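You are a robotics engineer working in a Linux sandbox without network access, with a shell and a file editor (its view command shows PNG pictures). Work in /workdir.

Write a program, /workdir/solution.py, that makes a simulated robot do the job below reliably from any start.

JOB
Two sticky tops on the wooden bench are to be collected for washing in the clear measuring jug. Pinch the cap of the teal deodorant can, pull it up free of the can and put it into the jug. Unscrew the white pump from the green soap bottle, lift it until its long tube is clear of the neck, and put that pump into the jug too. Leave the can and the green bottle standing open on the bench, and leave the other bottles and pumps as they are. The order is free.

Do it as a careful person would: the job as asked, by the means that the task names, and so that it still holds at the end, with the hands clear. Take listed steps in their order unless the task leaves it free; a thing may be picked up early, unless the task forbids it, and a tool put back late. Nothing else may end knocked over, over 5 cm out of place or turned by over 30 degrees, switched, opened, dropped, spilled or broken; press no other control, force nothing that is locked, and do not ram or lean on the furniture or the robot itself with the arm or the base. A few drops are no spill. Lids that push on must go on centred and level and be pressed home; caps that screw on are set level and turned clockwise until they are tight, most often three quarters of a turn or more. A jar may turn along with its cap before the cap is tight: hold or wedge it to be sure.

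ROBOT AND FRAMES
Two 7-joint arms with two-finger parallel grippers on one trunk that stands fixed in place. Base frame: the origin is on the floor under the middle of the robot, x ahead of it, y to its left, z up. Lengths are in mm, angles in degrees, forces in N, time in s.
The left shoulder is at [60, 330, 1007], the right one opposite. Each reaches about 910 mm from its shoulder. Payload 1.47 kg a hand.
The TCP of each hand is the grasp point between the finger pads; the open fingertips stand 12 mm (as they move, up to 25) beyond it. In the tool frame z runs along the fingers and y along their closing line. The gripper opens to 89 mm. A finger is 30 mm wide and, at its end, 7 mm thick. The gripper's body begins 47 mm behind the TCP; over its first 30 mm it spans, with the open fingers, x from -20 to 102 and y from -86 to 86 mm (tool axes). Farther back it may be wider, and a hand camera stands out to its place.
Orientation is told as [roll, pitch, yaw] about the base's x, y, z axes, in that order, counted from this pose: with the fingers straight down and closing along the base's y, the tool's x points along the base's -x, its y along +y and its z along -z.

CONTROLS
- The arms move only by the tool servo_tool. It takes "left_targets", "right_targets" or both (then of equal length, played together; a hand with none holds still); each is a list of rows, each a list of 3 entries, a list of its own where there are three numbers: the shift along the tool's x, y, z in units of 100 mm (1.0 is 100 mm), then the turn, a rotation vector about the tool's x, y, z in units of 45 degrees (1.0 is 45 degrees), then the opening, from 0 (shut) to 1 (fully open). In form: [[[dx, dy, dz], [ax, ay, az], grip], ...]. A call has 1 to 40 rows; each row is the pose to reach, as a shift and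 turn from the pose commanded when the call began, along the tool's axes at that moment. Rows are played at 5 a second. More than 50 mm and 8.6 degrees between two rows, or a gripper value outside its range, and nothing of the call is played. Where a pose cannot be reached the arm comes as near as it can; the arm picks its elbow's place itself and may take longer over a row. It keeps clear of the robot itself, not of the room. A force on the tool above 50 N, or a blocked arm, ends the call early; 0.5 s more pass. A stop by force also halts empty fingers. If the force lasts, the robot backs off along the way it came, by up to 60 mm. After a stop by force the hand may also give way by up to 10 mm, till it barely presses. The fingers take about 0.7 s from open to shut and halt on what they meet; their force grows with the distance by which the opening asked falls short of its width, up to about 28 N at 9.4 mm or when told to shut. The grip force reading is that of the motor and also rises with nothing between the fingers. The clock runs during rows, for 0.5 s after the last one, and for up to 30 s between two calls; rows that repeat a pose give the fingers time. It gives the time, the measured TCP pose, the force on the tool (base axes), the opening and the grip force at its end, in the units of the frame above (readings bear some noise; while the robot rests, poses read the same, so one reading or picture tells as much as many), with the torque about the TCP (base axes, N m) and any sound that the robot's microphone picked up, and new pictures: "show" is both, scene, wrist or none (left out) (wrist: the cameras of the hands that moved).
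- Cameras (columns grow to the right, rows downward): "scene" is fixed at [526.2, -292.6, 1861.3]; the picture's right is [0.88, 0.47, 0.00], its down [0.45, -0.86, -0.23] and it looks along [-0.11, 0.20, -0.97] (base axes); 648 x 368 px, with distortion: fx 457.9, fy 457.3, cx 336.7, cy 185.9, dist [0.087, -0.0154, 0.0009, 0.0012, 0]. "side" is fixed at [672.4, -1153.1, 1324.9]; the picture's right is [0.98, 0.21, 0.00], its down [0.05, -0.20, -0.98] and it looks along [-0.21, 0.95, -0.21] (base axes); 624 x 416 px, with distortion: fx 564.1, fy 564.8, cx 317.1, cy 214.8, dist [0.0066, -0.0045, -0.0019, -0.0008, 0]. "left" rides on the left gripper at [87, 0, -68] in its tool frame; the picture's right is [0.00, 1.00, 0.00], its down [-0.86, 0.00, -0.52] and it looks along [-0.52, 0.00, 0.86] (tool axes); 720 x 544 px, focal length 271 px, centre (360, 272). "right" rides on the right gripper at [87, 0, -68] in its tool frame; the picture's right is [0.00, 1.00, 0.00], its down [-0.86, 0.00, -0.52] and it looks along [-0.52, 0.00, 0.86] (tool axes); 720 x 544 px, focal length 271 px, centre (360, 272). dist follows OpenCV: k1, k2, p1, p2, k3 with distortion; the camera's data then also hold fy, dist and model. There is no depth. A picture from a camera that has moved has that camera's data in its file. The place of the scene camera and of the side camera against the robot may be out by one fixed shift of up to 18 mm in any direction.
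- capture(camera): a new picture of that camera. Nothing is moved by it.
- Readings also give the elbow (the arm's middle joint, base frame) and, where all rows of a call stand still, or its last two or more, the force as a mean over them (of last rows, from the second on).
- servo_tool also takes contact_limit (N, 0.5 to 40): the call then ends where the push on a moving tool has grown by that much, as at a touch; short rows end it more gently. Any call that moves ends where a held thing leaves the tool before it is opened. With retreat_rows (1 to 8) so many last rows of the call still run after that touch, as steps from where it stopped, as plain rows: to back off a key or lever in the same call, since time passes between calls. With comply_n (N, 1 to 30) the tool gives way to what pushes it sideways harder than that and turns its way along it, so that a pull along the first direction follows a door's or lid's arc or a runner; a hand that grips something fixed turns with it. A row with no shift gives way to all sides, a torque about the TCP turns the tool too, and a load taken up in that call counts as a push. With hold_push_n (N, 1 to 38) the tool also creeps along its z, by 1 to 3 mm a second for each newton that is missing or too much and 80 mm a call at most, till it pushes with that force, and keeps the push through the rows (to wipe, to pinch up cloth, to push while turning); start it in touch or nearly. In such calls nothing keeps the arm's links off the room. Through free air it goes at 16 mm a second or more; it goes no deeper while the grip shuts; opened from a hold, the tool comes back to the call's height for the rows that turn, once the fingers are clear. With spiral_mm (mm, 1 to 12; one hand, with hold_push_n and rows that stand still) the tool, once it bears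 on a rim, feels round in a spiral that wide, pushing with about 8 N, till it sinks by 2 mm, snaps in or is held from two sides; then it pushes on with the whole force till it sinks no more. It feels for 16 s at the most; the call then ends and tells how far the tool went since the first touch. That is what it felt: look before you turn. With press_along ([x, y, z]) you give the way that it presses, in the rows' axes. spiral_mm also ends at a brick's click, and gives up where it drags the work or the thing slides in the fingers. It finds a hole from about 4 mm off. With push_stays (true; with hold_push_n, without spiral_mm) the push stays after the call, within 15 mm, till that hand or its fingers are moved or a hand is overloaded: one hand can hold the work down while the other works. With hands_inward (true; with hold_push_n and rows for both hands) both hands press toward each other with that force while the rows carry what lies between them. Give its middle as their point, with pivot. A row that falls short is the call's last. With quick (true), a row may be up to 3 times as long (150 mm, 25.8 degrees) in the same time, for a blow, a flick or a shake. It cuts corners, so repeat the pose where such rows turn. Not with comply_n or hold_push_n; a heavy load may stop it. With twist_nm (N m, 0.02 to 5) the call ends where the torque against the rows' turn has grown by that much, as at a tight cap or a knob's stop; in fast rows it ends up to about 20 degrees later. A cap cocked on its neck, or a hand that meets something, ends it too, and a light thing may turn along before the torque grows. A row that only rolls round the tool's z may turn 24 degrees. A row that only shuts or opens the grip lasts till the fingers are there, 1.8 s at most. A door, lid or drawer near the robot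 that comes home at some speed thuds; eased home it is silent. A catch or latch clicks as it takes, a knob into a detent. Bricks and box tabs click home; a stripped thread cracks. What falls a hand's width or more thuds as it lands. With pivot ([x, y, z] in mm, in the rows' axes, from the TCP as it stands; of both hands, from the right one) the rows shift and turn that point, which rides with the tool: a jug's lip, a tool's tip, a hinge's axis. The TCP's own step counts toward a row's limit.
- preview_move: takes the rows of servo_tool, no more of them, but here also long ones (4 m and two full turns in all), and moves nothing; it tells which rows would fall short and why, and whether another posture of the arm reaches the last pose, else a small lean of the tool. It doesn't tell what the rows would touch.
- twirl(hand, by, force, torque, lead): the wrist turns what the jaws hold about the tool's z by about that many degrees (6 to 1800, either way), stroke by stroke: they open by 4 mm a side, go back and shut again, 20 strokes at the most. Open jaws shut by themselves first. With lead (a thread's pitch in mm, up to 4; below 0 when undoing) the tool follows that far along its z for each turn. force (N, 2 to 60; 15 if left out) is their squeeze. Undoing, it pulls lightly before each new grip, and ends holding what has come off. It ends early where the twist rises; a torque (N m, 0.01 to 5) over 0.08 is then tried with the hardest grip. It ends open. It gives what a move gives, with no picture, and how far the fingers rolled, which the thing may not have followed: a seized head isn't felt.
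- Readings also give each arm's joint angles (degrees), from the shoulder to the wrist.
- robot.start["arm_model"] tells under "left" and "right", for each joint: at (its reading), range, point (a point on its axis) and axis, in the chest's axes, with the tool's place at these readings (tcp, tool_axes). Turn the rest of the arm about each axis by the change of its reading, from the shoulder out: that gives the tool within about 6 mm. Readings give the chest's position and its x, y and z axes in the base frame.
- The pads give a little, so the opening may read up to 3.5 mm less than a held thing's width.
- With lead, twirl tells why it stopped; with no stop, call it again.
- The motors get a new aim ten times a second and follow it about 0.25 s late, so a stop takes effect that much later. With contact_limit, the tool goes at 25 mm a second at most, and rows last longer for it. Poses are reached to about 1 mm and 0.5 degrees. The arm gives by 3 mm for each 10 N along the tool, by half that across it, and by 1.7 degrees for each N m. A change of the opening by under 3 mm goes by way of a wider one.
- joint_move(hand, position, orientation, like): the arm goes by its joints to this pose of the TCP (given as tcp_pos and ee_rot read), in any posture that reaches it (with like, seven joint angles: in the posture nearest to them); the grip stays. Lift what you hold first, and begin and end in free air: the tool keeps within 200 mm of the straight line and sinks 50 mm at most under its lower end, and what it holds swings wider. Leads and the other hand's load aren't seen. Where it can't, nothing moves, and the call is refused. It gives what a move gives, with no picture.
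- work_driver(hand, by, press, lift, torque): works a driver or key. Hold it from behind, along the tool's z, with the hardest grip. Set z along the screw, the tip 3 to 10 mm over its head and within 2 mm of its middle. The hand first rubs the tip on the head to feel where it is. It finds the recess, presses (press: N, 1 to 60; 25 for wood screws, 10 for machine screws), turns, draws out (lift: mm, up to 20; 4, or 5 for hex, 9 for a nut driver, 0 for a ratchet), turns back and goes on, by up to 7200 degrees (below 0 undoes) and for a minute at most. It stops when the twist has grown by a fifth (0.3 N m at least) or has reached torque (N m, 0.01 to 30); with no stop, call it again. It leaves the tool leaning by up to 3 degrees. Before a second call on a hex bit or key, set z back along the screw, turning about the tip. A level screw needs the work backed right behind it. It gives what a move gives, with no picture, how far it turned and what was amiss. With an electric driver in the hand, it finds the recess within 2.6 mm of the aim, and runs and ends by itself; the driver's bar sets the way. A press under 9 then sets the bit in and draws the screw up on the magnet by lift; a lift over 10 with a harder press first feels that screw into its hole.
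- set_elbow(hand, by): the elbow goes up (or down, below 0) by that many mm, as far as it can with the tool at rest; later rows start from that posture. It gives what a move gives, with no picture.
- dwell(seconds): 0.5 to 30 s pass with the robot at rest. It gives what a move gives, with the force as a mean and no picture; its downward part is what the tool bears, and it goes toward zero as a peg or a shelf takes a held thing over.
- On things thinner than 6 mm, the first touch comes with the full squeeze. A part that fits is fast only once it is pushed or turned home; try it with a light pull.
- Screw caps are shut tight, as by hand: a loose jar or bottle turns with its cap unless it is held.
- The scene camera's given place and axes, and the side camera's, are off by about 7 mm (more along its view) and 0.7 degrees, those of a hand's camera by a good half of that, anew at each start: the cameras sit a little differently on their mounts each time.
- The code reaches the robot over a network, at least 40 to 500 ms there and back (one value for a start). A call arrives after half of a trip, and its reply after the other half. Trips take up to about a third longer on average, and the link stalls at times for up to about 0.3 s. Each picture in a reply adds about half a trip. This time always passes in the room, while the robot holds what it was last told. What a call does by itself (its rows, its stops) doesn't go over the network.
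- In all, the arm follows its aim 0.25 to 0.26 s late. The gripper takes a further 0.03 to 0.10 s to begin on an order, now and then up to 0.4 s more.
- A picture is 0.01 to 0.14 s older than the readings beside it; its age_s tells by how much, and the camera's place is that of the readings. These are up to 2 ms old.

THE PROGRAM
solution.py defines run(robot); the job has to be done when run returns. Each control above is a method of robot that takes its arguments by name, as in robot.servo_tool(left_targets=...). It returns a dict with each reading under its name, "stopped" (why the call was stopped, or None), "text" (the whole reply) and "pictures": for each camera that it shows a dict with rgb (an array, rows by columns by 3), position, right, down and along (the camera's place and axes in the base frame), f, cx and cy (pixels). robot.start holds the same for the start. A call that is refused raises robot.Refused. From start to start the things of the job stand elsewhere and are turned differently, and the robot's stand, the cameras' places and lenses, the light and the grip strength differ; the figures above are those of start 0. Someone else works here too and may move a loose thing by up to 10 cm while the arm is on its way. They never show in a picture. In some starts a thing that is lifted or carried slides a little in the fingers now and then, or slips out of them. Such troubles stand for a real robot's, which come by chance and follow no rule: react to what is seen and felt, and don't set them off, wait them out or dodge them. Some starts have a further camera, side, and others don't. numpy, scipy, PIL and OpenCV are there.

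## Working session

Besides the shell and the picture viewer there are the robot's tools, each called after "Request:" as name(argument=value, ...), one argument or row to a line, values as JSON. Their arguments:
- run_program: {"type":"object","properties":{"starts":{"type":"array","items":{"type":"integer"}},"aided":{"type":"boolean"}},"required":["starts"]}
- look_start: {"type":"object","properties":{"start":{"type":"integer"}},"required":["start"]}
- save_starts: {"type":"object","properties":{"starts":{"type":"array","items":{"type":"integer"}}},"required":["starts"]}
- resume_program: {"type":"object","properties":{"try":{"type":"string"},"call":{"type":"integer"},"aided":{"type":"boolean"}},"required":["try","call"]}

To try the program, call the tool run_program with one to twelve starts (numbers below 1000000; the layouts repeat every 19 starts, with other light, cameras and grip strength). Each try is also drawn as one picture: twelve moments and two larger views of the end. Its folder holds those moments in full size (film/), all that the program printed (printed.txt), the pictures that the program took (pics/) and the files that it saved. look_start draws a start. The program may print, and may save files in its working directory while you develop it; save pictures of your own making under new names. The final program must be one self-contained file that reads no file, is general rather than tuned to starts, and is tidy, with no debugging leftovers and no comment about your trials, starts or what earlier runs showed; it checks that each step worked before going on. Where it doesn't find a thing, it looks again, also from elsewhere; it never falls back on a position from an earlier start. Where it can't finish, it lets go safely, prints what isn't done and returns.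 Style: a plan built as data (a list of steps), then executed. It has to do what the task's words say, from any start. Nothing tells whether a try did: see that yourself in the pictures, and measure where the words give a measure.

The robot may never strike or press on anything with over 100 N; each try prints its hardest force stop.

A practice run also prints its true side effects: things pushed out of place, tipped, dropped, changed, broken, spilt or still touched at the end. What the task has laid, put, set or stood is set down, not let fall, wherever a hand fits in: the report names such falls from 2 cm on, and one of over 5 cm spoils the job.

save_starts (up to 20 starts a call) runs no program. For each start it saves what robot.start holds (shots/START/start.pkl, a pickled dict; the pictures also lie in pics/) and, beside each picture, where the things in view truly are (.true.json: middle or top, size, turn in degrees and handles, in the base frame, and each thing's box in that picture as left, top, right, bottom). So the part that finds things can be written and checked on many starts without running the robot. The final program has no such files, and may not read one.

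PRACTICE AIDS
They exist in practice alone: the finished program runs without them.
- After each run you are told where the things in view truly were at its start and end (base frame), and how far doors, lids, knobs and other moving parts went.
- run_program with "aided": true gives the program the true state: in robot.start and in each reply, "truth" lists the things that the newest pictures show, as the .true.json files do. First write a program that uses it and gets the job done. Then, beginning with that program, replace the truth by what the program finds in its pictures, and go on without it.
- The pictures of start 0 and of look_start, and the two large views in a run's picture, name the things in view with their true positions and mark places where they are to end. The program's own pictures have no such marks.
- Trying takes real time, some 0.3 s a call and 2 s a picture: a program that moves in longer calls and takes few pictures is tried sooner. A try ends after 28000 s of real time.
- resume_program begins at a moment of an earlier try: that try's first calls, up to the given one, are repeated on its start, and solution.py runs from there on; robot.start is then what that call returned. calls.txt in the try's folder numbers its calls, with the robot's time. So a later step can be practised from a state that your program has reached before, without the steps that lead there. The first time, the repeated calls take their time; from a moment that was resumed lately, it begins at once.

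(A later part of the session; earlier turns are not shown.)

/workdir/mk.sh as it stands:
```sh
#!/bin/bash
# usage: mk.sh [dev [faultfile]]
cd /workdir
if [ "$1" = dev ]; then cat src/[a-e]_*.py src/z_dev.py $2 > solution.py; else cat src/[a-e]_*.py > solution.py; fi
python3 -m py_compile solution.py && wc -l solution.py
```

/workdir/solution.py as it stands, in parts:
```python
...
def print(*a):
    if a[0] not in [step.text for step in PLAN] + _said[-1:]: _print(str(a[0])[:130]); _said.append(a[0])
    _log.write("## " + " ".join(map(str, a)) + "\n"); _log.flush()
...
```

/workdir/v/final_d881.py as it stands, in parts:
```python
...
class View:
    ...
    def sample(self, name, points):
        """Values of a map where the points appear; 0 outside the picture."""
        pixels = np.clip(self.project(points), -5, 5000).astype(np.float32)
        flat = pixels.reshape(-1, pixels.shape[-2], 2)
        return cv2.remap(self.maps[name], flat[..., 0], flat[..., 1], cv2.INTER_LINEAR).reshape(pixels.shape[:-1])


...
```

```bash
cd /workdir; ./mk.sh; diff v/final_d881.py solution.py; awk 'length>120{print FILENAME": "FNR}' solution.py; md5sum solution.py; python3 - <<'E'
import random
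random.seed(23)
out=[]
for l in [17,6,17,6,17,6]+random.sample([l for l in range(19) if l not in (6,17)],6):
    x=random.randrange(1000,999000); x+= (l-x)%19; out.append(x)
print(out,[x%19 for x in out])
E
```

```text
1468 solution.py
1167c1167
<     for share in (1.0, 0.8, 0.6, 0.4) if np.linalg.norm(gone) > 35 else ():
---
>     for share in (1.0, 0.8, 0.6, 0.5, 0.4, 0.3, 0.2) if np.linalg.norm(gone) > 35 else ():
8104767dd47b7ae4b28b09298a82a78b  solution.py
[398618, 556839, 376483, 137642, 762221, 202337, 281381, 467174, 15770, 232787, 651286, 478142] [17, 6, 17, 6, 17, 6, 10, 2, 0, 18, 4, 7]
```

Request:
run_program(
  starts=[398618,556839,376483,137642,762221,202337,281381,467174,15770,232787,651286,478142],
)

```text
start 398618: the program ran to its end; ended at 249 s after 144 calls; force stops 0; side effects: none; picture: runs/024_start398618/film.png
truly, at the start (base frame, mm): deodorant can middle [612.0, -409.0, 927.0], turned 56.0 degrees; lid middle [612.0, -409.0, 994.0], turned 56.0 degrees; measuring jug middle [511.0, -17.0, 922.0], turned 153.0 degrees; soap bottle middle [550.0, 130.0, 906.0], turned 90.0 degrees; soap pump middle [550.0, 130.0, 915.0], turned 90.0 degrees; soap pump head middle [550.0, 137.0, 990.0], slid to -0.0 (shut 0.0, open 12.0)
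truly, at the end (base frame, mm): deodorant can middle [592.0, -387.0, 927.0], turned 56.0 degrees; lid middle [533.0, -23.0, 875.0], turned 60.0 degrees; measuring jug middle [511.0, -17.0, 922.0], turned 153.0 degrees; soap bottle middle [550.0, 129.0, 906.0], turned 90.0 degrees; soap pump middle [510.0, -41.0, 907.0], turned 44.0 degrees
truly, parts that move: soap pump head slides from 0 (shut) to 12 (open) mm: -0 at the start, -0 to -0 on the way, -0 at the end; top drawer chest drawer slides from 0 (shut) to 575 (open) mm: 0 at the start, 0 to 0 on the way, 0 at the end; pump sleeve turns from 0 (shut) to 360 (open) degrees: 0 at the start, 0 to 0 on the way, 0 at the end; second drawer chest drawer slides from 0 (shut) to 575 (open) mm: 0 at the start, 0 to 0 on the way, 0 at the end; cleaning cupboard drawer slides from 0 (shut) to 575 (open) mm: 0 at the start, 0 to 0 on the way, 0 at the end; pump sleeve turns from 0 (shut) to 360 (open) degrees: 0 at the start, 0 to 0 on the way, 0 at the end; pump sleeve turns from 0 (shut) to 360 (open) degrees: -0 at the start, -0 to -0 on the way, -0 at the end; pump sleeve turns from 0 (shut) to 360 (open) degrees: 0 at the start, 0 to 0 on the way, 0 at the end
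find the can and the jug
make room to hold the can
hold the can
pinch the cap
pull the cap up off the can
leave the can standing
put the cap into the jug
see that the cap is in the jug
find the green bottle and the jug
make room to hold the bottle
hold the bottle
grip the collar of the pump
unscrew the pump and lift its tube clear
leave the bottle standing
put the pump into the jug
see that the pump is in the jug
Done: the cap is in the jug.
Done: the pump is in the jug.

start 556839: the program ran to its end; ended at 284 s after 136 calls; force stops 0; side effects: none; picture: runs/024_start556839/film.png
truly, at the start (base frame, mm): deodorant can middle [510.0, -109.0, 927.0], turned 72.0 degrees; lid middle [510.0, -109.0, 994.0], turned 72.0 degrees; measuring jug middle [443.0, 51.0, 922.0], turned 93.0 degrees; soap bottle middle [550.0, 180.0, 906.0], turned 90.0 degrees; soap pump middle [550.0, 180.0, 915.0], turned 90.0 degrees; soap pump head middle [550.0, 187.0, 990.0], slid to -0.0 (shut 0.0, open 12.0)
truly, at the end (base frame, mm): deodorant can middle [510.0, -109.0, 927.0], turned 72.0 degrees; lid middle [429.0, 53.0, 875.0], turned 93.0 degrees; measuring jug middle [442.0, 50.0, 922.0], turned 94.0 degrees; soap bottle middle [557.0, 185.0, 906.0], turned 88.0 degrees; soap pump middle [448.0, 31.0, 897.0], turned -52.0 degrees
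truly, parts that move: soap pump head slides from 0 (shut) to 12 (open) mm: -0 at the start, -0 to -0 on the way, -0 at the end; top drawer chest drawer slides from 0 (shut) to 575 (open) mm: 0 at the start, 0 to 0 on the way, 0 at the end; pump sleeve turns from 0 (shut) to 360 (open) degrees: 0 at the start, 0 to 0 on the way, 0 at the end; cleaning cupboard drawer slides from 0 (shut) to 575 (open) mm: 0 at the start, 0 to 0 on the way, 0 at the end
find the can and the jug
make room to hold the can
hold the can
pinch the cap
pull the cap up off the can
leave the can standing
put the cap into the jug
see that the cap is in the jug
find the green bottle and the jug
make room to hold the bottle
hold the bottle
grip the collar of the pump
unscrew the pump and lift its tube clear
leave the bottle standing
put the pump into the jug
see that the pump is in the jug
Done: the cap is in the jug.
Done: the pump is in the jug.

start 376483: the program ran to its end; ended at 238 s after 149 calls; force stops 0; side effects: none; picture: runs/024_start376483/film.png
truly, at the start (base frame, mm): deodorant can middle [612.0, -409.0, 927.0], turned 56.0 degrees; lid middle [612.0, -409.0, 994.0], turned 56.0 degrees; measuring jug middle [511.0, -17.0, 922.0], turned 153.0 degrees; soap bottle middle [550.0, 130.0, 906.0], turned 90.0 degrees; soap pump middle [550.0, 130.0, 915.0], turned 90.0 degrees; soap pump head middle [550.0, 137.0, 990.0], slid to -0.0 (shut 0.0, open 12.0)
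truly, at the end (base frame, mm): deodorant can middle [597.0, -393.0, 927.0], turned 56.0 degrees; lid middle [532.0, -19.0, 875.0], turned 61.0 degrees; measuring jug middle [511.0, -17.0, 922.0], turned 153.0 degrees; soap bottle middle [550.0, 128.0, 906.0], turned 92.0 degrees; soap pump middle [524.0, -46.0, 907.0], turned 99.0 degrees
truly, parts that move: soap pump head slides from 0 (shut) to 12 (open) mm: -0 at the start, -0 to -0 on the way, -0 at the end; top drawer chest drawer slides from 0 (shut) to 575 (open) mm: 0 at the start, 0 to 0 on the way, 0 at the end; pump sleeve turns from 0 (shut) to 360 (open) degrees: 0 at the start, -1.9 to 0 on the way, -1.9 at the end; second drawer chest drawer slides from 0 (shut) to 575 (open) mm: 0 at the start, 0 to 0 on the way, 0 at the end; cleaning cupboard drawer slides from 0 (shut) to 575 (open) mm: 0 at the start, 0 to 0 on the way, 0 at the end; pump sleeve turns from 0 (shut) to 360 (open) degrees: 0 at the start, 0 to 0 on the way, 0 at the end; pump sleeve turns from 0 (shut) to 360 (open) degrees: -0 at the start, -0 to -0 on the way, -0 at the end; pump sleeve turns from 0 (shut) to 360 (open) degrees: 0 at the start, 0 to 0 on the way, 0 at the end
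find the can and the jug
make room to hold the can
hold the can
pinch the cap
pull the cap up off the can
leave the can standing
put the cap into the jug
see that the cap is in the jug
find the green bottle and the jug
make room to hold the bottle
hold the bottle
grip the collar of the pump
unscrew the pump and lift its tube clear
leave the bottle standing
put the pump into the jug
see that the pump is in the jug
Done: the cap is in the jug.
Done: the pump is in the jug.

start 137642: the program ran to its end; ended at 263 s after 134 calls; force stops 0; side effects: none; picture: runs/024_start137642/film.png
truly, at the start (base frame, mm): deodorant can middle [510.0, -109.0, 927.0], turned 72.0 degrees; lid middle [510.0, -109.0, 994.0], turned 72.0 degrees; measuring jug middle [443.0, 51.0, 922.0], turned 93.0 degrees; soap bottle middle [550.0, 180.0, 906.0], turned 90.0 degrees; soap pump middle [550.0, 180.0, 915.0], turned 90.0 degrees; soap pump head middle [550.0, 187.0, 990.0], slid to -0.0 (shut 0.0, open 12.0)
truly, at the end (base frame, mm): deodorant can middle [509.0, -109.0, 927.0], turned 72.0 degrees; lid middle [434.0, 46.0, 875.0], turned 92.0 degrees; measuring jug middle [443.0, 51.0, 922.0], turned 93.0 degrees; soap bottle middle [564.0, 190.0, 906.0], turned 88.0 degrees; soap pump middle [467.0, 35.0, 907.0], turned 175.0 degrees
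truly, parts that move: soap pump head slides from 0 (shut) to 12 (open) mm: -0 at the start, -0 to -0 on the way, -0 at the end; top drawer chest drawer slides from 0 (shut) to 575 (open) mm: 0 at the start, 0 to 0 on the way, 0 at the end; pump sleeve turns from 0 (shut) to 360 (open) degrees: 0 at the start, 0 to 0 on the way, 0 at the end; cleaning cupboard drawer slides from 0 (shut) to 575 (open) mm: 0 at the start, 0 to 0 on the way, 0 at the end
find the can and the jug
make room to hold the can
hold the can
pinch the cap
pull the cap up off the can
leave the can standing
put the cap into the jug
see that the cap is in the jug
find the green bottle and the jug
make room to hold the bottle
hold the bottle
grip the collar of the pump
unscrew the pump and lift its tube clear
leave the bottle standing
put the pump into the jug
see that the pump is in the jug
Done: the cap is in the jug.
Done: the pump is in the jug.

start 762221: the program ran to its end; ended at 247 s after 150 calls; force stops 0; side effects: none; picture: runs/024_start762221/film.png
truly, at the start (base frame, mm): deodorant can middle [612.0, -409.0, 927.0], turned 56.0 degrees; lid middle [612.0, -409.0, 994.0], turned 56.0 degrees; measuring jug middle [511.0, -17.0, 922.0], turned 153.0 degrees; soap bottle middle [550.0, 130.0, 906.0], turned 90.0 degrees; soap pump middle [550.0, 130.0, 915.0], turned 90.0 degrees; soap pump head middle [550.0, 137.0, 990.0], slid to -0.0 (shut 0.0, open 12.0)
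truly, at the end (base frame, mm): deodorant can middle [613.0, -380.0, 927.0], turned 55.0 degrees; lid middle [528.0, -24.0, 875.0], turned 57.0 degrees; measuring jug middle [511.0, -17.0, 922.0], turned 153.0 degrees; soap bottle middle [550.0, 129.0, 906.0], turned 91.0 degrees; soap pump middle [523.0, -46.0, 907.0], turned 85.0 degrees
truly, parts that move: soap pump head slides from 0 (shut) to 12 (open) mm: -0 at the start, -0 to -0 on the way, -0 at the end; top drawer chest drawer slides from 0 (shut) to 575 (open) mm: 0 at the start, 0 to 0 on the way, 0 at the end; pump sleeve turns from 0 (shut) to 360 (open) degrees: 0 at the start, 0 to 0 on the way, 0 at the end; second drawer chest drawer slides from 0 (shut) to 575 (open) mm: 0 at the start, 0 to 0 on the way, 0 at the end; cleaning cupboard drawer slides from 0 (shut) to 575 (open) mm: 0 at the start, 0 to 0 on the way, 0 at the end; pump sleeve turns from 0 (shut) to 360 (open) degrees: 0 at the start, 0 to 0 on the way, 0 at the end; pump sleeve turns from 0 (shut) to 360 (open) degrees: -0 at the start, -0 to -0 on the way, -0 at the end; pump sleeve turns from 0 (shut) to 360 (open) degrees: 0 at the start, 0 to 0 on the way, 0 at the end
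find the can and the jug
make room to hold the can
hold the can
pinch the cap
pull the cap up off the can
leave the can standing
put the cap into the jug
see that the cap is in the jug
find the green bottle and the jug
make room to hold the bottle
hold the bottle
grip the collar of the pump
unscrew the pump and lift its tube clear
leave the bottle standing
put the pump into the jug
see that the pump is in the jug
Done: the cap is in the jug.
Done: the pump is in the jug.

start 202337: the program ran to its end; ended at 235 s after 135 calls; force stops 0; side effects: none; picture: runs/024_start202337/film.png
truly, at the start (base frame, mm): deodorant can middle [510.0, -109.0, 927.0], turned 72.0 degrees; lid middle [510.0, -109.0, 994.0], turned 72.0 degrees; measuring jug middle [443.0, 51.0, 922.0], turned 93.0 degrees; soap bottle middle [550.0, 180.0, 906.0], turned 90.0 degrees; soap pump middle [550.0, 180.0, 915.0], turned 90.0 degrees; soap pump head middle [550.0, 187.0, 990.0], slid to -0.0 (shut 0.0, open 12.0)
truly, at the end (base frame, mm): deodorant can middle [508.0, -108.0, 927.0], turned 72.0 degrees; lid middle [429.0, 52.0, 875.0], turned 101.0 degrees; measuring jug middle [443.0, 51.0, 922.0], turned 93.0 degrees; soap bottle middle [565.0, 194.0, 906.0], turned 90.0 degrees; soap pump middle [447.0, 30.0, 897.0], turned -40.0 degrees
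truly, parts that move: soap pump head slides from 0 (shut) to 12 (open) mm: -0 at the start, -0 to -0 on the way, -0 at the end; top drawer chest drawer slides from 0 (shut) to 575 (open) mm: 0 at the start, 0 to 0 on the way, 0 at the end; pump sleeve turns from 0 (shut) to 360 (open) degrees: 0 at the start, 0 to 0 on the way, 0 at the end; cleaning cupboard drawer slides from 0 (shut) to 575 (open) mm: 0 at the start, 0 to 0 on the way, 0 at the end
find the can and the jug
make room to hold the can
hold the can
pinch the cap
pull the cap up off the can
leave the can standing
put the cap into the jug
see that the cap is in the jug
find the green bottle and the jug
make room to hold the bottle
hold the bottle
grip the collar of the pump
unscrew the pump and lift its tube clear
leave the bottle standing
put the pump into the jug
see that the pump is in the jug
Done: the cap is in the jug.
Done: the pump is in the jug.

start 281381: the program ran to its end; ended at 250 s after 132 calls; force stops 0; side effects: none; picture: runs/024_start281381/film.png
truly, at the start (base frame, mm): deodorant can middle [484.0, -159.0, 927.0], turned -91.0 degrees; lid middle [484.0, -159.0, 994.0], turned -91.0 degrees; measuring jug middle [503.0, 26.0, 922.0], turned 7.0 degrees; soap bottle middle [500.0, 180.0, 906.0], turned 90.0 degrees; soap pump middle [500.0, 180.0, 915.0], turned 90.0 degrees; soap pump head middle [500.0, 187.0, 990.0], slid to -0.0 (shut 0.0, open 12.0)
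truly, at the end (base frame, mm): deodorant can middle [487.0, -159.0, 927.0], turned -92.0 degrees; lid middle [488.0, 47.0, 875.0], turned -113.0 degrees; measuring jug middle [503.0, 26.0, 922.0], turned 7.0 degrees; soap bottle middle [502.0, 178.0, 906.0], turned 89.0 degrees; soap pump middle [491.0, 1.0, 907.0], turned 82.0 degrees
truly, parts that move: soap pump head slides from 0 (shut) to 12 (open) mm: -0 at the start, -0 to -0 on the way, -0 at the end; pump sleeve turns from 0 (shut) to 360 (open) degrees: 0 at the start, 0 to 0 on the way, 0 at the end
find the can and the jug
make room to hold the can
hold the can
pinch the cap
pull the cap up off the can
leave the can standing
put the cap into the jug
see that the cap is in the jug
find the green bottle and the jug
make room to hold the bottle
hold the bottle
grip the collar of the pump
unscrew the pump and lift its tube clear
leave the bottle standing
put the pump into the jug
see that the pump is in the jug
Done: the cap is in the jug.
Done: the pump is in the jug.

start 467174: the program ran to its end; ended at 258 s after 138 calls; force stops 0; side effects: none; picture: runs/024_start467174/film.png
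truly, at the start (base frame, mm): deodorant can middle [355.0, -203.0, 927.0], turned 7.0 degrees; lid middle [355.0, -203.0, 994.0], turned 7.0 degrees; measuring jug middle [457.0, -67.0, 922.0], turned -98.0 degrees; soap bottle middle [500.0, 230.0, 906.0], turned 90.0 degrees; soap pump middle [500.0, 230.0, 915.0], turned 90.0 degrees; soap pump head middle [500.0, 237.0, 990.0], slid to -0.0 (shut 0.0, open 12.0); soap pump head middle [660.0, -60.0, 864.0], slid to -0.0 (shut 0.0, open 12.0)
truly, at the end (base frame, mm): deodorant can middle [355.0, -204.0, 927.0], turned 6.0 degrees; lid middle [454.0, -46.0, 875.0], turned -11.0 degrees; measuring jug middle [457.0, -67.0, 922.0], turned -98.0 degrees; soap bottle middle [499.0, 232.0, 906.0], turned 91.0 degrees; soap pump middle [470.0, -69.0, 901.0], turned 133.0 degrees; bottle cap middle [760.0, 410.0, 1048.0], turned -100.0 degrees
truly, parts that move: soap pump head slides from 0 (shut) to 12 (open) mm: -0 at the start, -0 to -0 on the way, -0 at the end; top drawer chest drawer slides from 0 (shut) to 575 (open) mm: 0 at the start, 0 to 0 on the way, 0 at the end; pump sleeve turns from 0 (shut) to 360 (open) degrees: 0 at the start, 0 to 0 on the way, 0 at the end; pump sleeve turns from 0 (shut) to 360 (open) degrees: -0 at the start, -0 to -0 on the way, -0 at the end; pump sleeve turns from 0 (shut) to 360 (open) degrees: -0 at the start, -0.4 to -0 on the way, -0.4 at the end
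find the can and the jug
make room to hold the can
hold the can
pinch the cap
pull the cap up off the can
leave the can standing
put the cap into the jug
see that the cap is in the jug
find the green bottle and the jug
make room to hold the bottle
hold the bottle
grip the collar of the pump
unscrew the pump and lift its tube clear
leave the bottle standing
put the pump into the jug
see that the pump is in the jug
Done: the cap is in the jug.
Done: the pump is in the jug.

start 15770: the program ran to its end; ended at 234 s after 128 calls; force stops 0; side effects: none; picture: runs/024_start15770/film.png
truly, at the start (base frame, mm): deodorant can middle [655.0, -259.0, 927.0], turned 15.0 degrees; lid middle [655.0, -259.0, 994.0], turned 15.0 degrees; measuring jug middle [412.0, -52.0, 922.0], turned 72.0 degrees; soap bottle middle [500.0, 130.0, 906.0], turned 90.0 degrees; soap pump middle [500.0, 130.0, 915.0], turned 90.0 degrees; soap pump head middle [500.0, 137.0, 990.0], slid to -0.0 (shut 0.0, open 12.0)
truly, at the end (base frame, mm): deodorant can middle [655.0, -259.0, 927.0], turned 15.0 degrees; lid middle [421.0, -61.0, 878.0], turned 45.0 degrees; measuring jug middle [412.0, -52.0, 922.0], turned 72.0 degrees; soap bottle middle [501.0, 132.0, 906.0], turned 92.0 degrees; soap pump middle [406.0, -88.0, 907.0], turned 93.0 degrees
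truly, parts that move: soap pump head slides from 0 (shut) to 12 (open) mm: -0 at the start, -0 to -0 on the way, -0 at the end; second drawer chest drawer slides from 0 (shut) to 575 (open) mm: 0 at the start, 0 to 0 on the way, 0 at the end; pump sleeve turns from 0 (shut) to 360 (open) degrees: -0 at the start, -0 to -0 on the way, 0 at the end; pump sleeve turns from 0 (shut) to 360 (open) degrees: 0 at the start, 0 to 0 on the way, 0 at the end; pump sleeve turns from 0 (shut) to 360 (open) degrees: -0 at the start, -0 to -0 on the way, -0 at the end
find the can and the jug
make room to hold the can
hold the can
pinch the cap
pull the cap up off the can
leave the can standing
put the cap into the jug
see that the cap is in the jug
find the green bottle and the jug
make room to hold the bottle
hold the bottle
grip the collar of the pump
unscrew the pump and lift its tube clear
leave the bottle standing
put the pump into the jug
see that the pump is in the jug
Done: the cap is in the jug.
Done: the pump is in the jug.

start 232787: the program ran to its end; ended at 210 s after 128 calls; force stops 0; side effects: none; picture: runs/024_start232787/film.png
truly, at the start (base frame, mm): deodorant can middle [454.0, -263.0, 927.0], turned -78.0 degrees; lid middle [454.0, -263.0, 994.0], turned -78.0 degrees; measuring jug middle [501.0, -154.0, 922.0], turned 3.0 degrees; soap bottle middle [500.0, 130.0, 906.0], turned 90.0 degrees; soap pump middle [500.0, 130.0, 915.0], turned 90.0 degrees; soap pump head middle [500.0, 137.0, 990.0], slid to -0.0 (shut 0.0, open 12.0)
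truly, at the end (base frame, mm): deodorant can middle [453.0, -261.0, 927.0], turned -77.0 degrees; lid middle [484.0, -135.0, 878.0], turned 176.0 degrees; measuring jug middle [501.0, -154.0, 922.0], turned 3.0 degrees; soap bottle middle [500.0, 132.0, 906.0], turned 90.0 degrees; soap pump middle [484.0, -177.0, 907.0], turned 92.0 degrees
truly, parts that move: soap pump head slides from 0 (shut) to 12 (open) mm: -0 at the start, -0 to -0 on the way, -0 at the end; pump sleeve turns from 0 (shut) to 360 (open) degrees: -0 at the start, -0 to -0 on the way, 0 at the end; pump sleeve turns from 0 (shut) to 360 (open) degrees: -0 at the start, -0 to -0 on the way, -0 at the end; pump sleeve turns from 0 (shut) to 360 (open) degrees: 0 at the start, 0 to 0 on the way, 0 at the end; pump sleeve turns from 0 (shut) to 360 (open) degrees: 0 at the start, 0 to 0 on the way, 0 at the end; pump sleeve turns from 0 (shut) to 360 (open) degrees: -0 at the start, -0 to -0 on the way, -0 at the end
find the can and the jug
make room to hold the can
hold the can
pinch the cap
pull the cap up off the can
leave the can standing
put the cap into the jug
see that the cap is in the jug
find the green bottle and the jug
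make room to hold the bottle
hold the bottle
grip the collar of the pump
unscrew the pump and lift its tube clear
leave the bottle standing
put the pump into the jug
see that the pump is in the jug
Done: the cap is in the jug.
Done: the pump is in the jug.

start 651286: the program ran to its end; ended at 244 s after 130 calls; force stops 0; side effects: none; picture: runs/024_start651286/film.png
truly, at the start (base frame, mm): deodorant can middle [575.0, -356.0, 927.0], turned 56.0 degrees; lid middle [575.0, -356.0, 994.0], turned 56.0 degrees; measuring jug middle [411.0, -206.0, 922.0], turned 5.0 degrees; soap bottle middle [500.0, 180.0, 906.0], turned 90.0 degrees; soap pump middle [500.0, 180.0, 915.0], turned 90.0 degrees; soap pump head middle [500.0, 187.0, 990.0], slid to -0.0 (shut 0.0, open 12.0); soap bottle middle [670.0, 80.0, 906.0], turned -90.0 degrees; soap pump head middle [793.0, 219.0, 990.0], slid to -0.0 (shut 0.0, open 12.0); soap pump middle [692.0, -41.0, 866.0], turned -30.0 degrees; soap pump head middle [660.0, -110.0, 864.0], slid to -0.0 (shut 0.0, open 12.0); soap pump middle [800.0, 220.0, 915.0], turned -170.0 degrees; bottle cap middle [760.0, 360.0, 1048.0], turned -100.0 degrees; clay mask jar middle [920.0, 10.0, 1355.0], turned -98.0 degrees; soap bottle middle [800.0, 220.0, 906.0], turned -170.0 degrees; lid middle [920.0, 10.0, 1378.0], turned -98.0 degrees
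truly, at the end (base frame, mm): deodorant can middle [575.0, -356.0, 927.0], turned 55.0 degrees; lid middle [414.0, -200.0, 878.0], turned 42.0 degrees; measuring jug middle [411.0, -206.0, 922.0], turned 5.0 degrees; soap bottle middle [503.0, 177.0, 906.0], turned 88.0 degrees; soap pump middle [401.0, -223.0, 900.0], turned 134.0 degrees; soap pump head middle [428.0, -184.0, 958.0], slid to -0.0 (shut 0.0, open 12.0)
truly, parts that move: soap pump head slides from 0 (shut) to 12 (open) mm: -0 at the start, -0 to -0 on the way, -0 at the end; spray bottle trigger turns from 0 (shut) to 20 (open) degrees: -0 at the start, -0 to -0 on the way, -0 at the end; pump sleeve turns from 0 (shut) to 360 (open) degrees: 0 at the start, -0.1 to 0 on the way, -0.1 at the end
find the can and the jug
make room to hold the can
hold the can
pinch the cap
pull the cap up off the can
leave the can standing
put the cap into the jug
see that the cap is in the jug
find the green bottle and the jug
make room to hold the bottle
hold the bottle
grip the collar of the pump
unscrew the pump and lift its tube clear
leave the bottle standing
put the pump into the jug
see that the pump is in the jug
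Done: the cap is in the jug.
Done: the pump is in the jug.

start 478142: the program ran to its end; ended at 215 s after 130 calls; force stops 0; side effects: none; picture: runs/024_start478142/film.png
truly, at the start (base frame, mm): deodorant can middle [390.0, -227.0, 927.0], turned 27.0 degrees; lid middle [390.0, -227.0, 994.0], turned 27.0 degrees; measuring jug middle [430.0, -87.0, 922.0], turned 160.0 degrees; soap bottle middle [500.0, 130.0, 906.0], turned 90.0 degrees; soap pump middle [500.0, 130.0, 915.0], turned 90.0 degrees; soap pump head middle [500.0, 137.0, 990.0], slid to -0.0 (shut 0.0, open 12.0)
truly, at the end (base frame, mm): deodorant can middle [388.0, -225.0, 927.0], turned 27.0 degrees; lid middle [446.0, -72.0, 875.0], turned 9.0 degrees; measuring jug middle [430.0, -87.0, 922.0], turned 160.0 degrees; soap bottle middle [500.0, 131.0, 906.0], turned 91.0 degrees; soap pump middle [445.0, -114.0, 907.0], turned 74.0 degrees
truly, parts that move: soap pump head slides from 0 (shut) to 12 (open) mm: -0 at the start, -0 to -0 on the way, -0 at the end; top drawer chest drawer slides from 0 (shut) to 575 (open) mm: 0 at the start, 0 to 0 on the way, 0 at the end; pump sleeve turns from 0 (shut) to 360 (open) degrees: 0 at the start, 0 to 0 on the way, 0 at the end
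find the can and the jug
make room to hold the can
hold the can
pinch the cap
pull the cap up off the can
leave the can standing
put the cap into the jug
see that the cap is in the jug
find the green bottle and the jug
make room to hold the bottle
hold the bottle
grip the collar of the pump
unscrew the pump and lift its tube clear
leave the bottle standing
put the pump into the jug
see that the pump is in the jug
Done: the cap is in the jug.
Done: the pump is in the jug.
```

```bash
cd /workdir; cmp solution.py runs/024_start478142/solution.py && echo "solution.py is the tested file"; grep -c -E "development only|open\(|truth" solution.py; python3 - <<'E'
import cv2,glob,numpy as np,ast
T={398618:((612,-409),(592,-387),(533,-23),(511,-17,153),(550,130),(550,129),(510,-41)),
556839:((510,-109),(510,-109),(429,53),(442,50,94),(550,180),(557,185),(448,31)),
376483:((612,-409),(597,-393),(532,-19),(511,-17,153),(550,130),(550,128),(524,-46)),
137642:((510,-109),(509,-109),(434,46),(443,51,93),(550,180),(564,190),(467,35)),
762221:((612,-409),(613,-380),(528,-24),(511,-17,153),(550,130),(550,129),(523,-46)),
202337:((510,-109),(508,-108),(429,52),(443,51,93),(550,180),(565,194),(447,30)),
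281381:((484,-159),(487,-159),(488,47),(503,26,7),(500,180),(502,178),(491,1)),
467174:((355,-203),(355,-204),(454,-46),(457,-67,-98),(500,230),(499,232),(470,-69)),
15770:((655,-259),(655,-259),(421,-61),(412,-52,72),(500,130),(501,132),(406,-88)),
232787:((454,-263),(453,-261),(484,-135),(501,-154,3),(500,130),(500,132),(484,-177)),
651286:((575,-356),(575,-356),(414,-200),(411,-206,5),(500,180),(503,177),(401,-223)),
478142:((390,-227),(388,-225),(446,-72),(430,-87,160),(500,130),(500,131),(445,-114))}
d=lambda u,v: round(np.hypot(u[0]-v[0],u[1]-v[1])); ims=[];R=[]
for s,(c0,c1,lid,jug,b0,b1,p) in T.items():
    a=np.radians(jug[2]); J=np.array(jug[:2])-14.6*np.array([np.cos(a),np.sin(a)]); R.append((d(lid,J),d(p,J),d(c0,c1),d(b0,b1)))
    im=cv2.imread(sorted(glob.glob(f'runs/024_start{s}/film/*'))[-1]); h,w=im.shape[:2]
    c=cv2.resize(im[int(.1*h):,int(.25*w):int(.8*w)],(350,330),interpolation=cv2.INTER_CUBIC); cv2.putText(c,str(s),(4,18),0,.6,(0,255,255),2); ims.append(c)
print('largest: cap off jug axis, pump off jug axis, can moved, bottle moved',np.max(R,axis=0))
cv2.imwrite('v/end24.png',np.vstack([np.hstack(ims[i:i+4]) for i in (0,4,8)]))
t=ast.parse(open('solution.py').read())
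defs={n.name for n in ast.walk(t) if isinstance(n,(ast.FunctionDef,ast.ClassDef))}|{x.id for n in t.body if isinstance(n,ast.Assign) for tg in n.targets for x in ast.walk(tg) if isinstance(x,ast.Name)}
used={n.id for n in ast.walk(t) if isinstance(n,ast.Name) and isinstance(n.ctx,ast.Load)}|{n.attr for n in ast.walk(t) if isinstance(n,ast.Attribute)}
print('unused:',defs-used)
E
```

```text
solution.py is the tested file
0
largest: cap off jug axis, pump off jug axis, can moved, bottle moved [23 23 30 21]
unused: {'run', '__init__'}
```

View /workdir/v/end24.png

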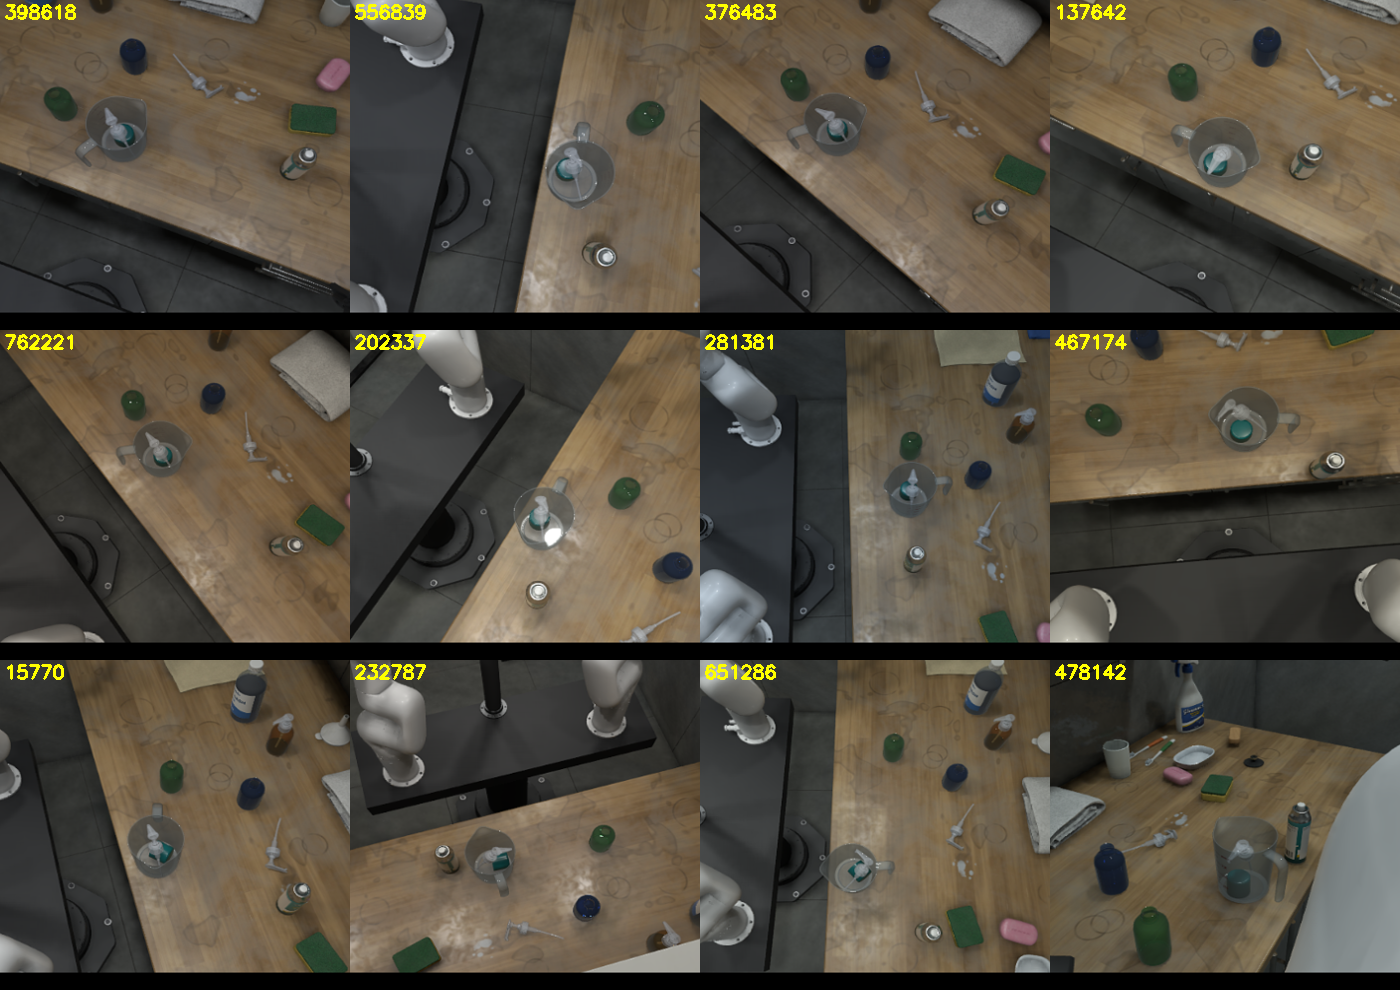

